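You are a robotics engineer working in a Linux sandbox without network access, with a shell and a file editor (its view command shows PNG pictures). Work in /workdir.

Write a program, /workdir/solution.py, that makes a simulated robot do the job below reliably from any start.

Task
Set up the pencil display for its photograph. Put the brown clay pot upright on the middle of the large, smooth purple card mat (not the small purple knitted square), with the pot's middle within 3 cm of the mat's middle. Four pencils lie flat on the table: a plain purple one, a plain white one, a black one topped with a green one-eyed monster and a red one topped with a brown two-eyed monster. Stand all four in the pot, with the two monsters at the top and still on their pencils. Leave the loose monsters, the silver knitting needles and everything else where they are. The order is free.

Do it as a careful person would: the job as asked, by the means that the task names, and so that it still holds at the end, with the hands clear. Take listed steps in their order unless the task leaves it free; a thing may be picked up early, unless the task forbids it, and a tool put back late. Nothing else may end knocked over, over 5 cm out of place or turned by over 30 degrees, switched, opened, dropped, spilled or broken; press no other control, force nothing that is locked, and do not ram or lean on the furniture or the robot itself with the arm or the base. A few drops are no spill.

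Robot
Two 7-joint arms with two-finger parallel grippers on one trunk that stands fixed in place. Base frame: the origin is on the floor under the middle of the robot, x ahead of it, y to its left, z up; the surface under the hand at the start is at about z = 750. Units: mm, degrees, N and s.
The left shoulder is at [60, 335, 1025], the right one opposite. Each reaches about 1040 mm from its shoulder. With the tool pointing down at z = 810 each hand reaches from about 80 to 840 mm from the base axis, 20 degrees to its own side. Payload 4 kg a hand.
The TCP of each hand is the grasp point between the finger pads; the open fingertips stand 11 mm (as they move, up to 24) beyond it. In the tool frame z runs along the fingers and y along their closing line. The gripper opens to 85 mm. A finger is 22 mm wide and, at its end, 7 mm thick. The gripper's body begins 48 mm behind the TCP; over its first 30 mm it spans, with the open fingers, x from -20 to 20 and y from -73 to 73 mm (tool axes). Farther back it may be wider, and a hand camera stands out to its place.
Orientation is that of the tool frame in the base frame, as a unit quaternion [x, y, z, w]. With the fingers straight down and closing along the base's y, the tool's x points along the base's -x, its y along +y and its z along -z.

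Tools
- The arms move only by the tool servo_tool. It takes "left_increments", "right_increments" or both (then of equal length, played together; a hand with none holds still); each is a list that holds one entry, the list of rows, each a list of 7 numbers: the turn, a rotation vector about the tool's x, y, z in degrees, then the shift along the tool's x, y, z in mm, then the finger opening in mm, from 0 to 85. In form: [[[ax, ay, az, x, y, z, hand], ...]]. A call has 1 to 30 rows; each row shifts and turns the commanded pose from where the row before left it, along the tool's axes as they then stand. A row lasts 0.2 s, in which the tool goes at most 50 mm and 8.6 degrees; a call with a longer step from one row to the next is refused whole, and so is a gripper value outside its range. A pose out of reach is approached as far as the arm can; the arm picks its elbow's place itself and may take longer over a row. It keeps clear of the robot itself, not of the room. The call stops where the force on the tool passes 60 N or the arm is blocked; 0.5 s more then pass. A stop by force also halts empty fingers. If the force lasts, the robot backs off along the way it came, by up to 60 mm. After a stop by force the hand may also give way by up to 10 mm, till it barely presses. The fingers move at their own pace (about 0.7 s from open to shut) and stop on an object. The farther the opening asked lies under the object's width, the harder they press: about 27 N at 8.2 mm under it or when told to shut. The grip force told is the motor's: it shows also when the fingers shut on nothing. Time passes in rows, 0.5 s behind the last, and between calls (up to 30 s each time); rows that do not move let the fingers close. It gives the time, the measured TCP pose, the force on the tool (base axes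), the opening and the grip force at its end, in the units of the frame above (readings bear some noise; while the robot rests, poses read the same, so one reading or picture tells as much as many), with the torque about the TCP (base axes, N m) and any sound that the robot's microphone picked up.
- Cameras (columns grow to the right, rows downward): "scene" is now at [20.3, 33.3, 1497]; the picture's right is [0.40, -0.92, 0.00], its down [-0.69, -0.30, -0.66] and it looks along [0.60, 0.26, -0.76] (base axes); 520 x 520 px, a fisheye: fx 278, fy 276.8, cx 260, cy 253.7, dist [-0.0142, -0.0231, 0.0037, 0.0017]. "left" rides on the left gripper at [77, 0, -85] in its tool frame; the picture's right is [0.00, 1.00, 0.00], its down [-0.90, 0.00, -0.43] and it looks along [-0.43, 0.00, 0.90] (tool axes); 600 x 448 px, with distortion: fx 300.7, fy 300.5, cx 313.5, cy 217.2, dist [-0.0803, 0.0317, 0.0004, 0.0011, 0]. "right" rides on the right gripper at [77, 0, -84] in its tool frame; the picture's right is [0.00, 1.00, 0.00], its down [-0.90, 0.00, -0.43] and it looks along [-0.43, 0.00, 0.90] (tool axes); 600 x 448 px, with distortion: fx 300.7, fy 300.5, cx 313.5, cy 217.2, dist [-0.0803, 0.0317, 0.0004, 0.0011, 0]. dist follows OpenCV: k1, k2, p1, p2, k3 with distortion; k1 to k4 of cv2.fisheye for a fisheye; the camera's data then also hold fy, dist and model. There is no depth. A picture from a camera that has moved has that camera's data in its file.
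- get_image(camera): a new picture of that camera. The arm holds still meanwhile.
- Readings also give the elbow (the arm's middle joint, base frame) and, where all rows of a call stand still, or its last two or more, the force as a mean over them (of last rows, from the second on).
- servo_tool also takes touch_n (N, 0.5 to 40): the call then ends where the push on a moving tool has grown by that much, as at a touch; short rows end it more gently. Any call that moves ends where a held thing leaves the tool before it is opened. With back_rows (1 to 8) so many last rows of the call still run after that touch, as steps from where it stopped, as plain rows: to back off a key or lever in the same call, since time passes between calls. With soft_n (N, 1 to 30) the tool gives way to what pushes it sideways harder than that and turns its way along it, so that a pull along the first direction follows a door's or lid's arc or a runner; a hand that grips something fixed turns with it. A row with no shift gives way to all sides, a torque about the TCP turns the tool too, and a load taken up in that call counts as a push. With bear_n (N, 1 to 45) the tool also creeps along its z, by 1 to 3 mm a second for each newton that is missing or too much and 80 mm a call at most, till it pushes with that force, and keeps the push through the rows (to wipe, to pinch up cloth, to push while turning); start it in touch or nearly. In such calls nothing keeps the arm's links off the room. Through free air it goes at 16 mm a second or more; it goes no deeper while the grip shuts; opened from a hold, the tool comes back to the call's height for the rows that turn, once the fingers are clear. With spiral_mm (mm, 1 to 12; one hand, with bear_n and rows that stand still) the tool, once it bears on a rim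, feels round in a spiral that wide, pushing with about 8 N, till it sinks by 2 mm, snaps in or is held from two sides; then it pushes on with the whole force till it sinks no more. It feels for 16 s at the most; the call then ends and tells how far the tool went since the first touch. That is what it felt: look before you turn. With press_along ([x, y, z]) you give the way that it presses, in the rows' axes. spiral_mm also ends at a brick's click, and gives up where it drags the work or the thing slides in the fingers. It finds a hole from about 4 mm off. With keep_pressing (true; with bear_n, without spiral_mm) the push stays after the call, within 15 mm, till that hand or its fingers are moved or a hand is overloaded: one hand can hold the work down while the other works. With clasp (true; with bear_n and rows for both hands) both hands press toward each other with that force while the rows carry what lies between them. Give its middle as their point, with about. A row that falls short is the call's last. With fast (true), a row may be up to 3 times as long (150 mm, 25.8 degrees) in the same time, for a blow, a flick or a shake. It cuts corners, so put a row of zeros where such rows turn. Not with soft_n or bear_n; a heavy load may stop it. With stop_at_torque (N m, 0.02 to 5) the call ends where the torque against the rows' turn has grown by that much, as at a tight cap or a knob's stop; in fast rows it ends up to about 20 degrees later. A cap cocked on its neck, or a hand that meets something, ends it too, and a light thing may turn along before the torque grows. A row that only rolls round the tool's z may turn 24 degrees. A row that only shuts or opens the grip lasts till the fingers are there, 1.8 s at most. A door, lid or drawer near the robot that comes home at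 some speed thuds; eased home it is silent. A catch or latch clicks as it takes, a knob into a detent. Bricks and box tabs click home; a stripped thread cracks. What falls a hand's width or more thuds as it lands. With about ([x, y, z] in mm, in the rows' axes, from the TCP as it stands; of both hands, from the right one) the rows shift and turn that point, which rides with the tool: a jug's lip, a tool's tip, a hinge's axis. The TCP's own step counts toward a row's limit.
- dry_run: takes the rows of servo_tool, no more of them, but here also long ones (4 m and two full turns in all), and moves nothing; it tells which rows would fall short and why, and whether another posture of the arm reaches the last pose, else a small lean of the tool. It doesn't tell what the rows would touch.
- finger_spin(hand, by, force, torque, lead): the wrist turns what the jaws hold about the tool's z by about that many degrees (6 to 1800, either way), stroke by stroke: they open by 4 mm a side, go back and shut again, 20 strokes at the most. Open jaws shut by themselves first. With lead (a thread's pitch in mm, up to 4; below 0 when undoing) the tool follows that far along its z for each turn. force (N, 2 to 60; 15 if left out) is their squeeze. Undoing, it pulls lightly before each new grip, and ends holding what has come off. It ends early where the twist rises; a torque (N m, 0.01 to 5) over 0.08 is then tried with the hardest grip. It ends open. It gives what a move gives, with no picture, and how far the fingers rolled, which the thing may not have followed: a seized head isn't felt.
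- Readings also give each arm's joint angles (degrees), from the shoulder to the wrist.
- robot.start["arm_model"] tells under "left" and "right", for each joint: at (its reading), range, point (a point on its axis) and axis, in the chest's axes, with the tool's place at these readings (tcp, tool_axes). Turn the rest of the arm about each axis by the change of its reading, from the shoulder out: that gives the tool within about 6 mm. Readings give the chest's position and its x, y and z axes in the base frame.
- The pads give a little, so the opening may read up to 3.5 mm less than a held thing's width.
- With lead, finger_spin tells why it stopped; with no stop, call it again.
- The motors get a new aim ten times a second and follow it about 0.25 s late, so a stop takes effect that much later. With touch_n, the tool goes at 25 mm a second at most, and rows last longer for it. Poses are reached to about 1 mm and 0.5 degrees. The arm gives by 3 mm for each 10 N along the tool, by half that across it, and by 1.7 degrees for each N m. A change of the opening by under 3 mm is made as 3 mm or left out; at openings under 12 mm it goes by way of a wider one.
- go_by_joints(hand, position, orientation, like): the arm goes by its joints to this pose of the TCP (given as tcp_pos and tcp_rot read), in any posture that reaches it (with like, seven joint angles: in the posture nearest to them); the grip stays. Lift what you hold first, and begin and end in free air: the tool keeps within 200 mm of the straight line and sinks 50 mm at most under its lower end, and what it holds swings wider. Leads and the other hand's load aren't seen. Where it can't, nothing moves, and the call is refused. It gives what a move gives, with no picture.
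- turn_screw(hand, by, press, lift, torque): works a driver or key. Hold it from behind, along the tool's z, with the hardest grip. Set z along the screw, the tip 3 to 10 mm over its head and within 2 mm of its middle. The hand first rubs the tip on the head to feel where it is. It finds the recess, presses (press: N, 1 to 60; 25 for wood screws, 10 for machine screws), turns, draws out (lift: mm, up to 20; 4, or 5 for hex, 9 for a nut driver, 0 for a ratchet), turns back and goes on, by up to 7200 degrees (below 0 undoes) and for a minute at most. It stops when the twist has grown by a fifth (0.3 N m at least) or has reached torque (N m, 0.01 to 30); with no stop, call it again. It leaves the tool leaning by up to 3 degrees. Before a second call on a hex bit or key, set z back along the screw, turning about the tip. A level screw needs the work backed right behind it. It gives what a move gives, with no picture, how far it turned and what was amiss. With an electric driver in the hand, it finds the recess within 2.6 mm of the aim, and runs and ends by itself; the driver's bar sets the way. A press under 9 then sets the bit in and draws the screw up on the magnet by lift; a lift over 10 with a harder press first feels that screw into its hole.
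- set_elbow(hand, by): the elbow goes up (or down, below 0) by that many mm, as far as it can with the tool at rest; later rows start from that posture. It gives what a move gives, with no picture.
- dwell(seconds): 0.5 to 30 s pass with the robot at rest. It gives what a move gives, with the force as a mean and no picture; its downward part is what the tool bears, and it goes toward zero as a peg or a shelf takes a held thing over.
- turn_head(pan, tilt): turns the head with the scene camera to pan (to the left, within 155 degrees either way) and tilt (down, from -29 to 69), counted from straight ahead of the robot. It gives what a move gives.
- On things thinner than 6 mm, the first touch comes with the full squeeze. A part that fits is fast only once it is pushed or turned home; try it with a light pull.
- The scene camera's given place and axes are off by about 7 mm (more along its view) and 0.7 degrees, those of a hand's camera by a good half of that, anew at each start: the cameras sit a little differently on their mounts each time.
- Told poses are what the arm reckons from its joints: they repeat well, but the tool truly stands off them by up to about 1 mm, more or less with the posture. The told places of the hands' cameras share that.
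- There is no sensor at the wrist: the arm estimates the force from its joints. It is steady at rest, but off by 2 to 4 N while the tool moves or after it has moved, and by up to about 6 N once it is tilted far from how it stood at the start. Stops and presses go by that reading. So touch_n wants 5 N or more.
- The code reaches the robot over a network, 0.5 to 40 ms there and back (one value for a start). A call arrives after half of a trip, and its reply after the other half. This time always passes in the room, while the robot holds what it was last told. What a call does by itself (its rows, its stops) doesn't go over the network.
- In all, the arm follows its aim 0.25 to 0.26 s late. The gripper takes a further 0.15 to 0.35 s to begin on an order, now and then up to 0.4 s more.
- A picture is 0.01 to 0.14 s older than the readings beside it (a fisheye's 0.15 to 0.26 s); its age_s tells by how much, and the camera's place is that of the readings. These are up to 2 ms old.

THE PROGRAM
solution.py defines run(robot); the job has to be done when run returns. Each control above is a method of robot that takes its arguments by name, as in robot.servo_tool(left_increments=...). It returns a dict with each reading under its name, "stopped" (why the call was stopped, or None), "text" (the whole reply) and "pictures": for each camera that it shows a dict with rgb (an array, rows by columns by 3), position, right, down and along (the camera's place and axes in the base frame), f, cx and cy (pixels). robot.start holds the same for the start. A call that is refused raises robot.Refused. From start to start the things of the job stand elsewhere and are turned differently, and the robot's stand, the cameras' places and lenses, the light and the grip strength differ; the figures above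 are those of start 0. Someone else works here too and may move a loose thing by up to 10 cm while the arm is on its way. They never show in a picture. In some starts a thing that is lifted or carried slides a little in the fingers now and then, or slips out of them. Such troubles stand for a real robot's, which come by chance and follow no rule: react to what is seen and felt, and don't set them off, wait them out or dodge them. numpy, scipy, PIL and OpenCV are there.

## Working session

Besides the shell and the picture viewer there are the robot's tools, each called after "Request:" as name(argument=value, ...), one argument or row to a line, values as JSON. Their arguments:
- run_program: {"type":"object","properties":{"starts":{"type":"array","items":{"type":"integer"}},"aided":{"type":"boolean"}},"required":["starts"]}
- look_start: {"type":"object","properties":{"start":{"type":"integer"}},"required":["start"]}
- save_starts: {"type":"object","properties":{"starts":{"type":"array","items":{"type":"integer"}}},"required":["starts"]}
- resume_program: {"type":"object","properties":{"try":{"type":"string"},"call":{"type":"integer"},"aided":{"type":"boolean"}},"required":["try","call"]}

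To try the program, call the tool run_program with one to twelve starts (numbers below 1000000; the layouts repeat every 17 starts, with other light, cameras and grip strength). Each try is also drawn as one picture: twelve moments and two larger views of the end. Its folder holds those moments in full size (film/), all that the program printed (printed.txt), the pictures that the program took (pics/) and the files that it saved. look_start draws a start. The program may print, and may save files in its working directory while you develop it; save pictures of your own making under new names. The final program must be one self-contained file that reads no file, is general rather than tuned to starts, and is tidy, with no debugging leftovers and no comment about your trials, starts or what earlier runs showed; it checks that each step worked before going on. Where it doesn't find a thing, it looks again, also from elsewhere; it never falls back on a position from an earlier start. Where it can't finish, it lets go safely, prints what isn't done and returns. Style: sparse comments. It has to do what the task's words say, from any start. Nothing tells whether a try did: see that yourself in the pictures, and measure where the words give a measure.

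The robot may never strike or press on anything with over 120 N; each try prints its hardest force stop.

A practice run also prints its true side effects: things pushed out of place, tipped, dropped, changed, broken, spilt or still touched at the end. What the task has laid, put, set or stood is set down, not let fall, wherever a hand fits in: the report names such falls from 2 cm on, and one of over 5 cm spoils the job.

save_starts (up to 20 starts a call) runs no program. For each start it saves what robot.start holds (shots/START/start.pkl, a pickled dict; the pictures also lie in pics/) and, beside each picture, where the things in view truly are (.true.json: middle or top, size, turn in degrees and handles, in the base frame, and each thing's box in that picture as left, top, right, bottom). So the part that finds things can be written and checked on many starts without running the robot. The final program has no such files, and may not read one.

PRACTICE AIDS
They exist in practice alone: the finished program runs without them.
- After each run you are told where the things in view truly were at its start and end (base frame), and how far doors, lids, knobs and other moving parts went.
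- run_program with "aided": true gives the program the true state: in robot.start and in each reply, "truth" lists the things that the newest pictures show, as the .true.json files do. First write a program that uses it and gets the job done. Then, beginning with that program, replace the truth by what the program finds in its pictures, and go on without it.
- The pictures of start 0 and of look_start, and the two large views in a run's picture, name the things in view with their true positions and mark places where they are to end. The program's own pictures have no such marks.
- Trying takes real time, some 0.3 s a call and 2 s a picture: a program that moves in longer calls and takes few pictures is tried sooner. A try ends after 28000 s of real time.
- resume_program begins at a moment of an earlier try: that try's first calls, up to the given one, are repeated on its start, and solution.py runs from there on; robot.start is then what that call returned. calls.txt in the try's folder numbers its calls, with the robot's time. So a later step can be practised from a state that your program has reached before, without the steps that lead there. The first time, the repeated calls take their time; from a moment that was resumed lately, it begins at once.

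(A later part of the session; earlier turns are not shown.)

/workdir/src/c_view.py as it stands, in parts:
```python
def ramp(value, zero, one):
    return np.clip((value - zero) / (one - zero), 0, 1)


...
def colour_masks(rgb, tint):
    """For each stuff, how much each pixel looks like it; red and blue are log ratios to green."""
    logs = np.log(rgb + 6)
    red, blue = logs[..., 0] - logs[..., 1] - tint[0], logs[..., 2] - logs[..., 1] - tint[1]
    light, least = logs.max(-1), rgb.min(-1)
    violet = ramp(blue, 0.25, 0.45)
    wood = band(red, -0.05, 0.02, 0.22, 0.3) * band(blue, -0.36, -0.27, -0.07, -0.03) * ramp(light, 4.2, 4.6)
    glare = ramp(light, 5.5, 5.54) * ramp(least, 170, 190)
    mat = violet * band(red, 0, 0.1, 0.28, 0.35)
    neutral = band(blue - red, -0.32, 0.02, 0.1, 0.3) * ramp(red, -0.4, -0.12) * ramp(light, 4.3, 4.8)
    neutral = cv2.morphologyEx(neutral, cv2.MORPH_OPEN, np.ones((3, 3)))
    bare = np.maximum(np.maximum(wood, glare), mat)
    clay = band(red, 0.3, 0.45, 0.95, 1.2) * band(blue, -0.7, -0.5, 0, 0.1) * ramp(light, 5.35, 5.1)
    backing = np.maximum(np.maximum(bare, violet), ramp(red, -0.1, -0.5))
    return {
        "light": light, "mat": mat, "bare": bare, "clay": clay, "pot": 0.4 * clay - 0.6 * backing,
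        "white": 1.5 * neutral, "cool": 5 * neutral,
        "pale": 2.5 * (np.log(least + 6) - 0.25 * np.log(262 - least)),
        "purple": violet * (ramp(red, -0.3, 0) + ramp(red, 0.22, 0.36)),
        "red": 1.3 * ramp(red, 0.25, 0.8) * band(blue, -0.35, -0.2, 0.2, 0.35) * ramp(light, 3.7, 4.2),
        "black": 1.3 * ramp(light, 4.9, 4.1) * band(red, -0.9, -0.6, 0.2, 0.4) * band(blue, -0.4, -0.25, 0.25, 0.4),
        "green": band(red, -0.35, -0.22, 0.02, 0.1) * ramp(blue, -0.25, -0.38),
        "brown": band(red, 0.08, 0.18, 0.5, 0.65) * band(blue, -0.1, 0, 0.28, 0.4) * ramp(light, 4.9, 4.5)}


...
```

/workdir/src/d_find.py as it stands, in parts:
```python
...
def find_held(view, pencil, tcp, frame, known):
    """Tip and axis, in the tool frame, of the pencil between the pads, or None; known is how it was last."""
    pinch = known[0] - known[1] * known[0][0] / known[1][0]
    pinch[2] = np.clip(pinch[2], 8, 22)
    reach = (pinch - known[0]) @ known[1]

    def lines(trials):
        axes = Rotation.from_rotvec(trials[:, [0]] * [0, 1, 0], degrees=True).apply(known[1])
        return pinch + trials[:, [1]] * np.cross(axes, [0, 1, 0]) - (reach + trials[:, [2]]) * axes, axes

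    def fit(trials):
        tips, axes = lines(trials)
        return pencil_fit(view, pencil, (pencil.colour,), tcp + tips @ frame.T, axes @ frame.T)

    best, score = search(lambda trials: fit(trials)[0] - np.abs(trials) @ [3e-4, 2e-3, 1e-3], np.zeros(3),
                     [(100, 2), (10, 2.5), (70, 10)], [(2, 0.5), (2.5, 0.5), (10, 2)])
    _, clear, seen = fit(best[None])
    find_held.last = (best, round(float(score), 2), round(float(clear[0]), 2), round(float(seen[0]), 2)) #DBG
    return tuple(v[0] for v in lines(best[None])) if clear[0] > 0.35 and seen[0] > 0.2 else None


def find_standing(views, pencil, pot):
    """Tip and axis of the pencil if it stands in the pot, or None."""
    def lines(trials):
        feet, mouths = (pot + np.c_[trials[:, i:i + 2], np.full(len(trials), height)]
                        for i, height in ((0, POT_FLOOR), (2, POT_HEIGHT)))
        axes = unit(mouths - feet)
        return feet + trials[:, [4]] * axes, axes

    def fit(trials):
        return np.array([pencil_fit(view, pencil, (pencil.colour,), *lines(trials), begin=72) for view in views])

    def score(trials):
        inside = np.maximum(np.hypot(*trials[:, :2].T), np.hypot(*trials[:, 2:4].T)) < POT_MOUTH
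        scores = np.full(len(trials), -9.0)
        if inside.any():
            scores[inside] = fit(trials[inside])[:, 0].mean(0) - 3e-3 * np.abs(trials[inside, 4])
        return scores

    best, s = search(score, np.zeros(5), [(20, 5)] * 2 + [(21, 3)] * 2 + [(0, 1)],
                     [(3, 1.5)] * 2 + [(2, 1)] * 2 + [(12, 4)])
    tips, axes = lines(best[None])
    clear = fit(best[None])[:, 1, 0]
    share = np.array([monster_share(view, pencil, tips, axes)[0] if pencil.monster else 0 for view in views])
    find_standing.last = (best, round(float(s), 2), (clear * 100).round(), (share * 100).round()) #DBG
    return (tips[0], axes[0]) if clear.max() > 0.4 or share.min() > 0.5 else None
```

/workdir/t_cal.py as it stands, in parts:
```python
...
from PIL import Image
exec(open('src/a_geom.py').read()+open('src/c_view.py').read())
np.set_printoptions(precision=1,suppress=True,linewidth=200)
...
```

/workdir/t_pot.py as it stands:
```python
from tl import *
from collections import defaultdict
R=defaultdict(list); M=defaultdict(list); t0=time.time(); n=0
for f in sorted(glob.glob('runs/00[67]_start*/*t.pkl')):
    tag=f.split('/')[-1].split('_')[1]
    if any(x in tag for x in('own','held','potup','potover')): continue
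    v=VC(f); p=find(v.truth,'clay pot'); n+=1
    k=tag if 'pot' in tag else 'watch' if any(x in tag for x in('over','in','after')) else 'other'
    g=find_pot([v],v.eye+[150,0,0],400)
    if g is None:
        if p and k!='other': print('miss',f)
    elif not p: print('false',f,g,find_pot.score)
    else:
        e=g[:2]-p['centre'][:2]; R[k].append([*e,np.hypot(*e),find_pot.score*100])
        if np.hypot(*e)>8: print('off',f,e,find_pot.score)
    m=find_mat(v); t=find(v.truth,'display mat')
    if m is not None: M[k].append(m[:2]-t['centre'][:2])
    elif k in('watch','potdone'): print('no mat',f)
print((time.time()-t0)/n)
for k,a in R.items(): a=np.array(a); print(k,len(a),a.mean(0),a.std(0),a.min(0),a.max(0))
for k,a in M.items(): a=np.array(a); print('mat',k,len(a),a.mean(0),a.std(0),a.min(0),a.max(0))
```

View /tmp/a.png

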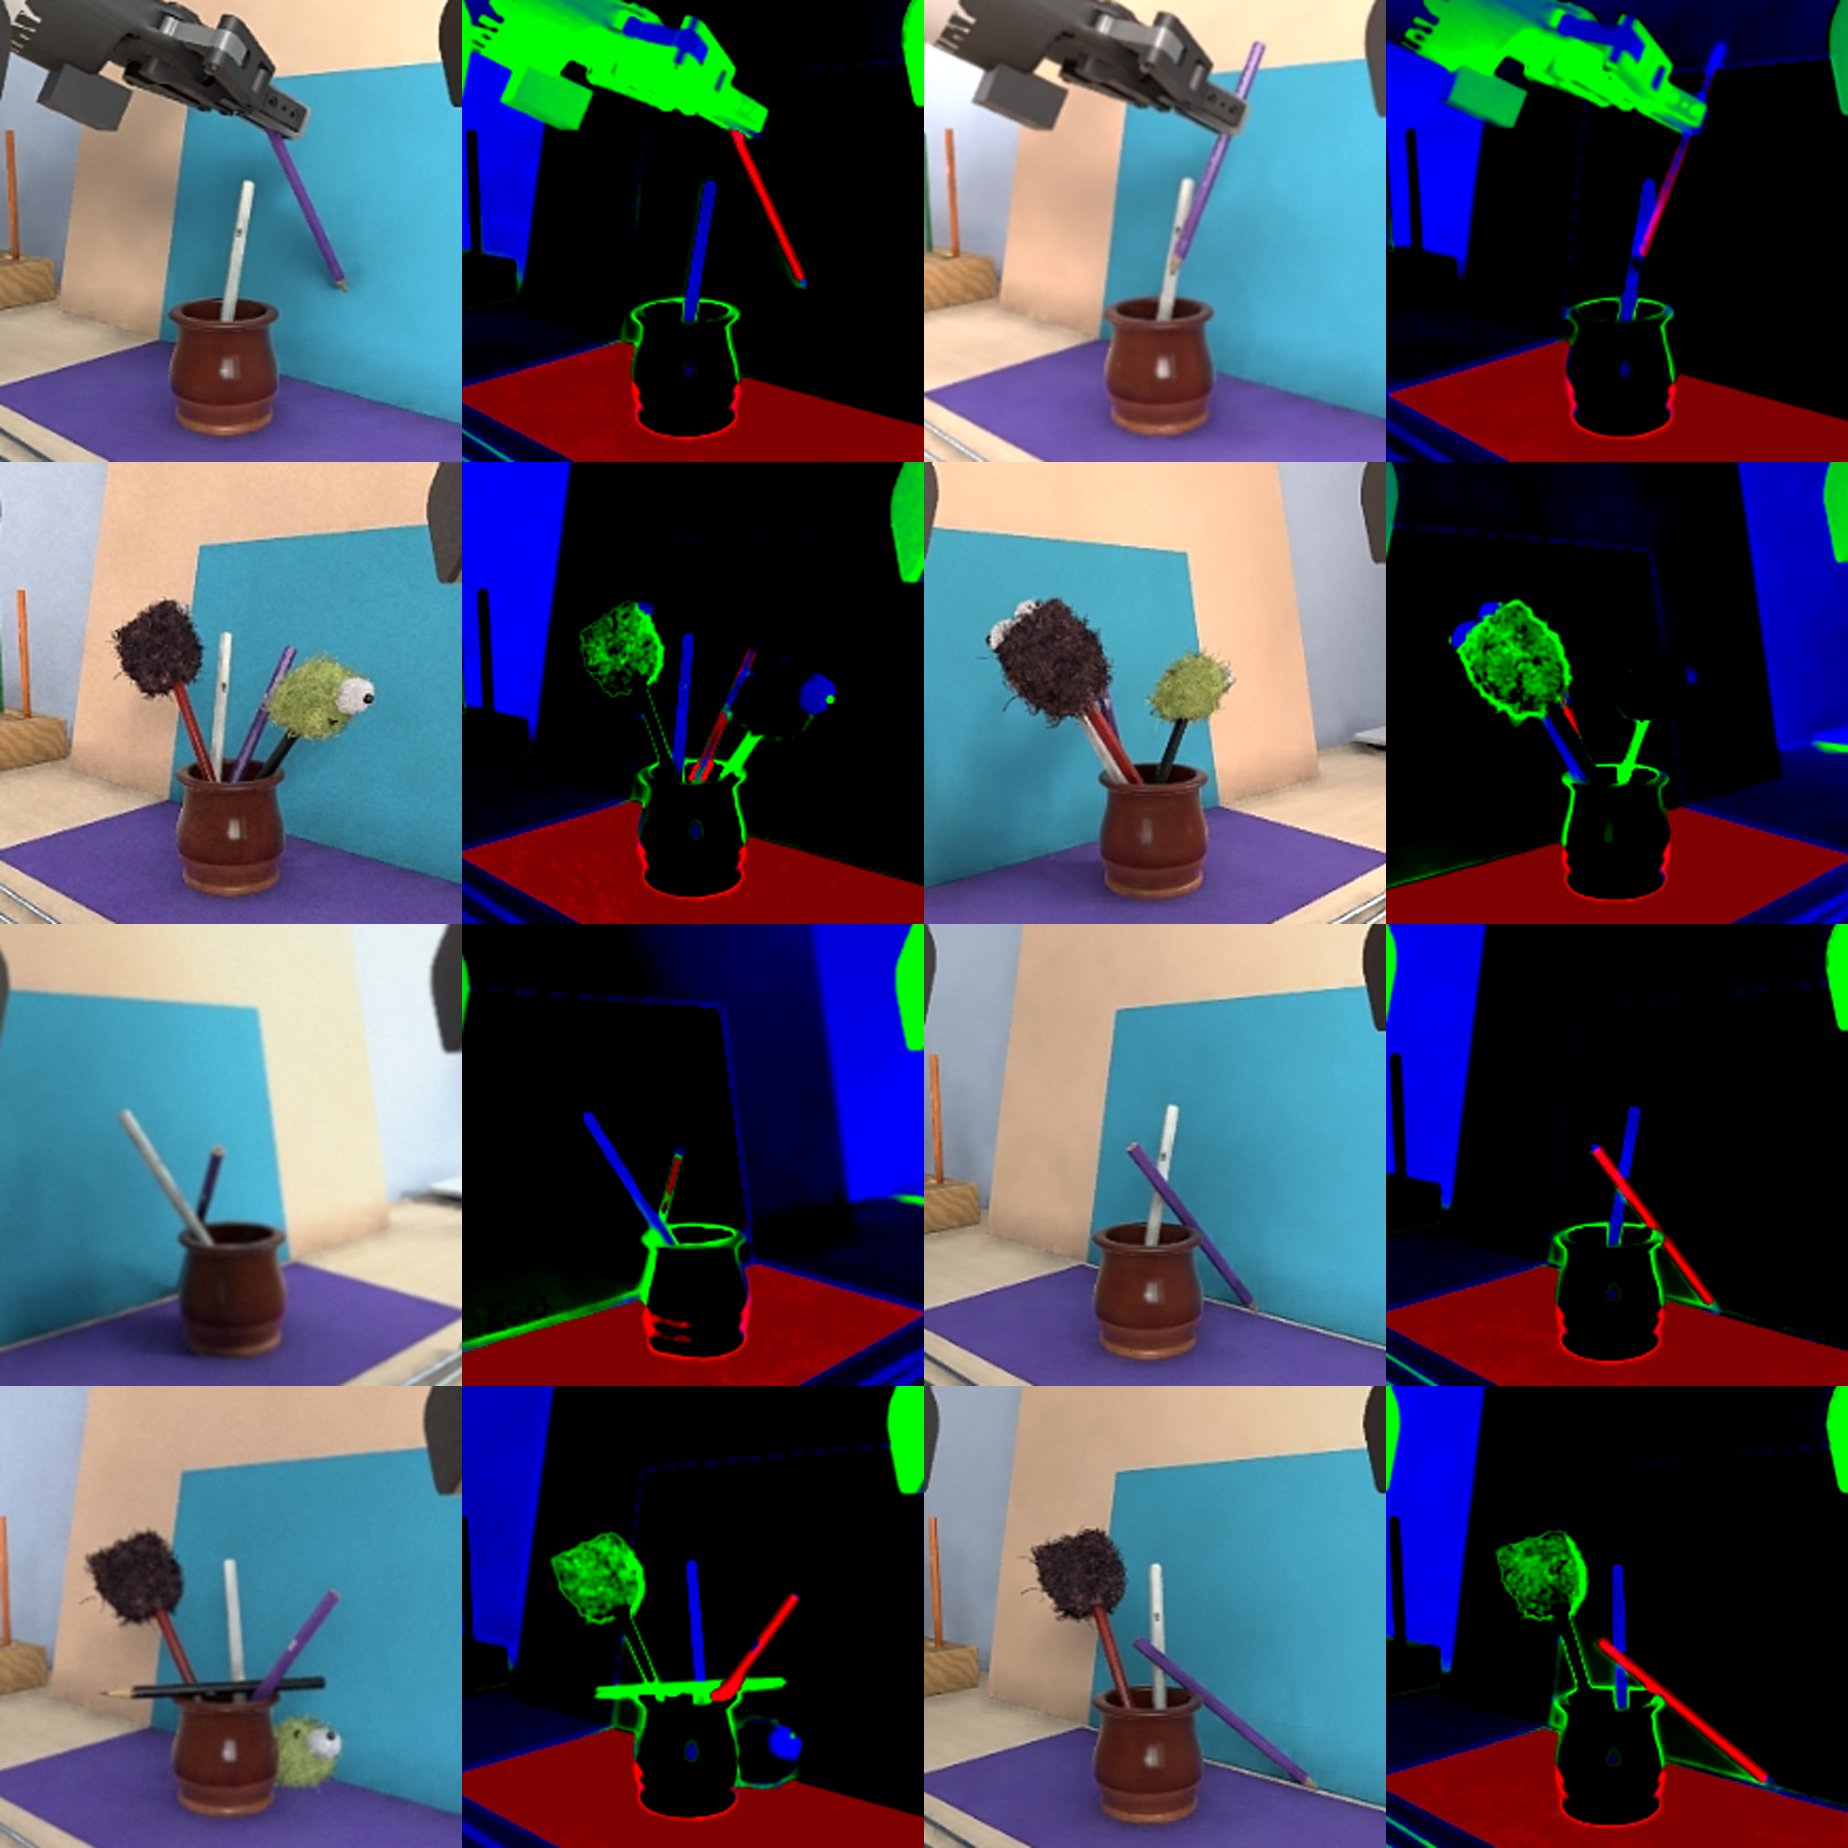

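```bash
cd /workdir && python - <<'E'
s=open('src/c_view.py').read()
s=s.replace('''"purple": violet * (ramp(red, -0.3, 0) + ramp(red, 0.22, 0.36)),''','''"purple": ramp(red + blue, 0.1, 0.55) * ramp(blue, 0.1, 0.25) * ramp(red, -0.35, -0.1)
        + violet * ramp(red, 0.22, 0.36),''')
s=s.replace('''    neutral = cv2.morphologyEx(neutral, cv2''','''    neutral = cv2.morphologyEx(neutral * ramp(red + blue, 0.35, 0.15), cv2''')
open('src/c_view.py','w').write(s)
s=open('src/d_find.py').read()
s=s.replace("[(100, 2), (10, 2.5), (70, 10)], [(2, 0.5), (2.5, 0.5), (10, 2)])","[(99, 3), (24, 3), (72, 12)], [(3, 1), (3, 1), (12, 4)], [(1, 0.5), (1, 0.5), (4, 1)])")
s=s.replace('''    return (tips[0], axes[0]) if clear.max() > 0.4 or share.min() > 0.5 else None''','''    stands = share.max() > 0.6 and s > 0.35 if pencil.monster else clear.max() > 0.4
    return (tips[0], axes[0]) if stands else None''')
open('src/d_find.py','w').write(s)
E
python t_held.py | grep -v '^runs'
```

```text
0.1339431726015531
black
  10
  [ -4.4  -0.3   0.6   0.2   0.5   0.2   1.5  81.  100.   68.5]
  [ -7.8  -1.3  -1.7  -1.  -31.   -1.5  -2.   74.   94.   67. ]
  [ -0.4   0.6   2.4   0.7   1.5   3.    7.   83.  100.   73. ]
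purple
  10
  [-1.7 -0.2 -0.1 -0.2  0.5  0.2  4.  52.  90.5 82. ]
  [ -2.9  -1.6  -3.3  -0.8   0.  -19.    2.   36.   70.   77. ]
  [  0.9   0.7   5.4   0.8  54.5   3.5  20.   58.  100.   82. ]
red
  9
  [-2.9  0.2  0.2 -0.3  0.   1.   1.  82.  93.  77. ]
  [ -5.5  -0.8  -1.3  -1.  -10.5  -1.   -2.   60.   65.   76. ]
  [-0.8  1.2  3.5  0.7  1.  11.   4.  83.  95.  77. ]
white
  10
  [ 0.1 -0.3 -0.  -0.2  0.2  0.  10.5 52.  91.  82. ]
  [-4.4 -1.  -1.1 -0.9 -0.5 -4.5  5.  39.  77.  79. ]
  [11.5  1.   4.3  0.2  1.   1.5 21.  56.  93.  85. ]
WRONG runs/007_start12 black black (array([-12.,  18.,   6.,  -5.,   0.]), -0.09, array([20., 13.], dtype=float32), array([0., 0.], dtype=float32)) [840.0, 2.0, 821.0]
WRONG runs/007_start5 purple purple (array([20. ,  6.5,  2. , 17. ,  0. ]), -0.18, array([ 0., 15.], dtype=float32), array([0, 0])) [877.0, -58.0, 809.0]
WRONG runs/007_start5 red purple (array([ -1.5, -18.5,   1. ,  10. ,   0. ]), -0.21, array([6., 1.], dtype=float32), array([0, 0])) [884.0, -76.0, 799.0]
0.6497485393132919
black
  9
  [ -0.5   5.4  -4.4  -5.5 101.   95.   99.   98.  100. ]
  [-3.7  3.9 -5.6 -8.  81.  75.  80.  71.  99. ]
  [  2.5   7.1  -1.8  -5.  104.  100.  100.  100.  100. ]
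black absent
  29
  [-10.   3.  28.   0.   0.]
  [-18.  -3.  14.   0.   0.]
  [12. 24. 53.  0.  0.]
pot
  39
  [ 0.5 -0.5 61.9]
  [-2.5 -3.5 51.2]
  [ 4.   1.  73.9]
purple
  26
  [-0.9  1.1  0.8 -1.  51.  60.  88.5  0.   0. ]
  [-3.9 -2.5 -2.4 -2.1 12.  22.  48.   0.   0. ]
  [ 4.5  4.8  4.2  3.1 67.  91.  97.   0.   0. ]
purple absent
  11
  [-25.   0.   0.   0.   0.]
  [-25.   0.   0.   0.   0.]
  [-24.   1.   1.   0.   0.]
red
  18
  [  0.4   0.1   1.1  -1.  100.5  95.   99.  100.  100. ]
  [ -2.2  -4.3  -4.4  -3.   77.   61.   84.  100.  100. ]
  [  4.4   2.4   3.5   0.3 105.  100.  100.  100.  100. ]
red absent
  21
  [-22.   0.   4.   0.   0.]
  [-24.  -1.   2.   0.   0.]
  [-19.   2.  12.   0.  14.]
white
  39
  [ 0.5  1.5  1.6 -0.8 66.  87.  99.   0.   0. ]
  [-4.2 -3.5 -1.3 -6.6 17.  -0.  60.   0.   0. ]
  [ 33.2  31.2   6.9   1.2  75.   99.  100.    0.    0. ]
```

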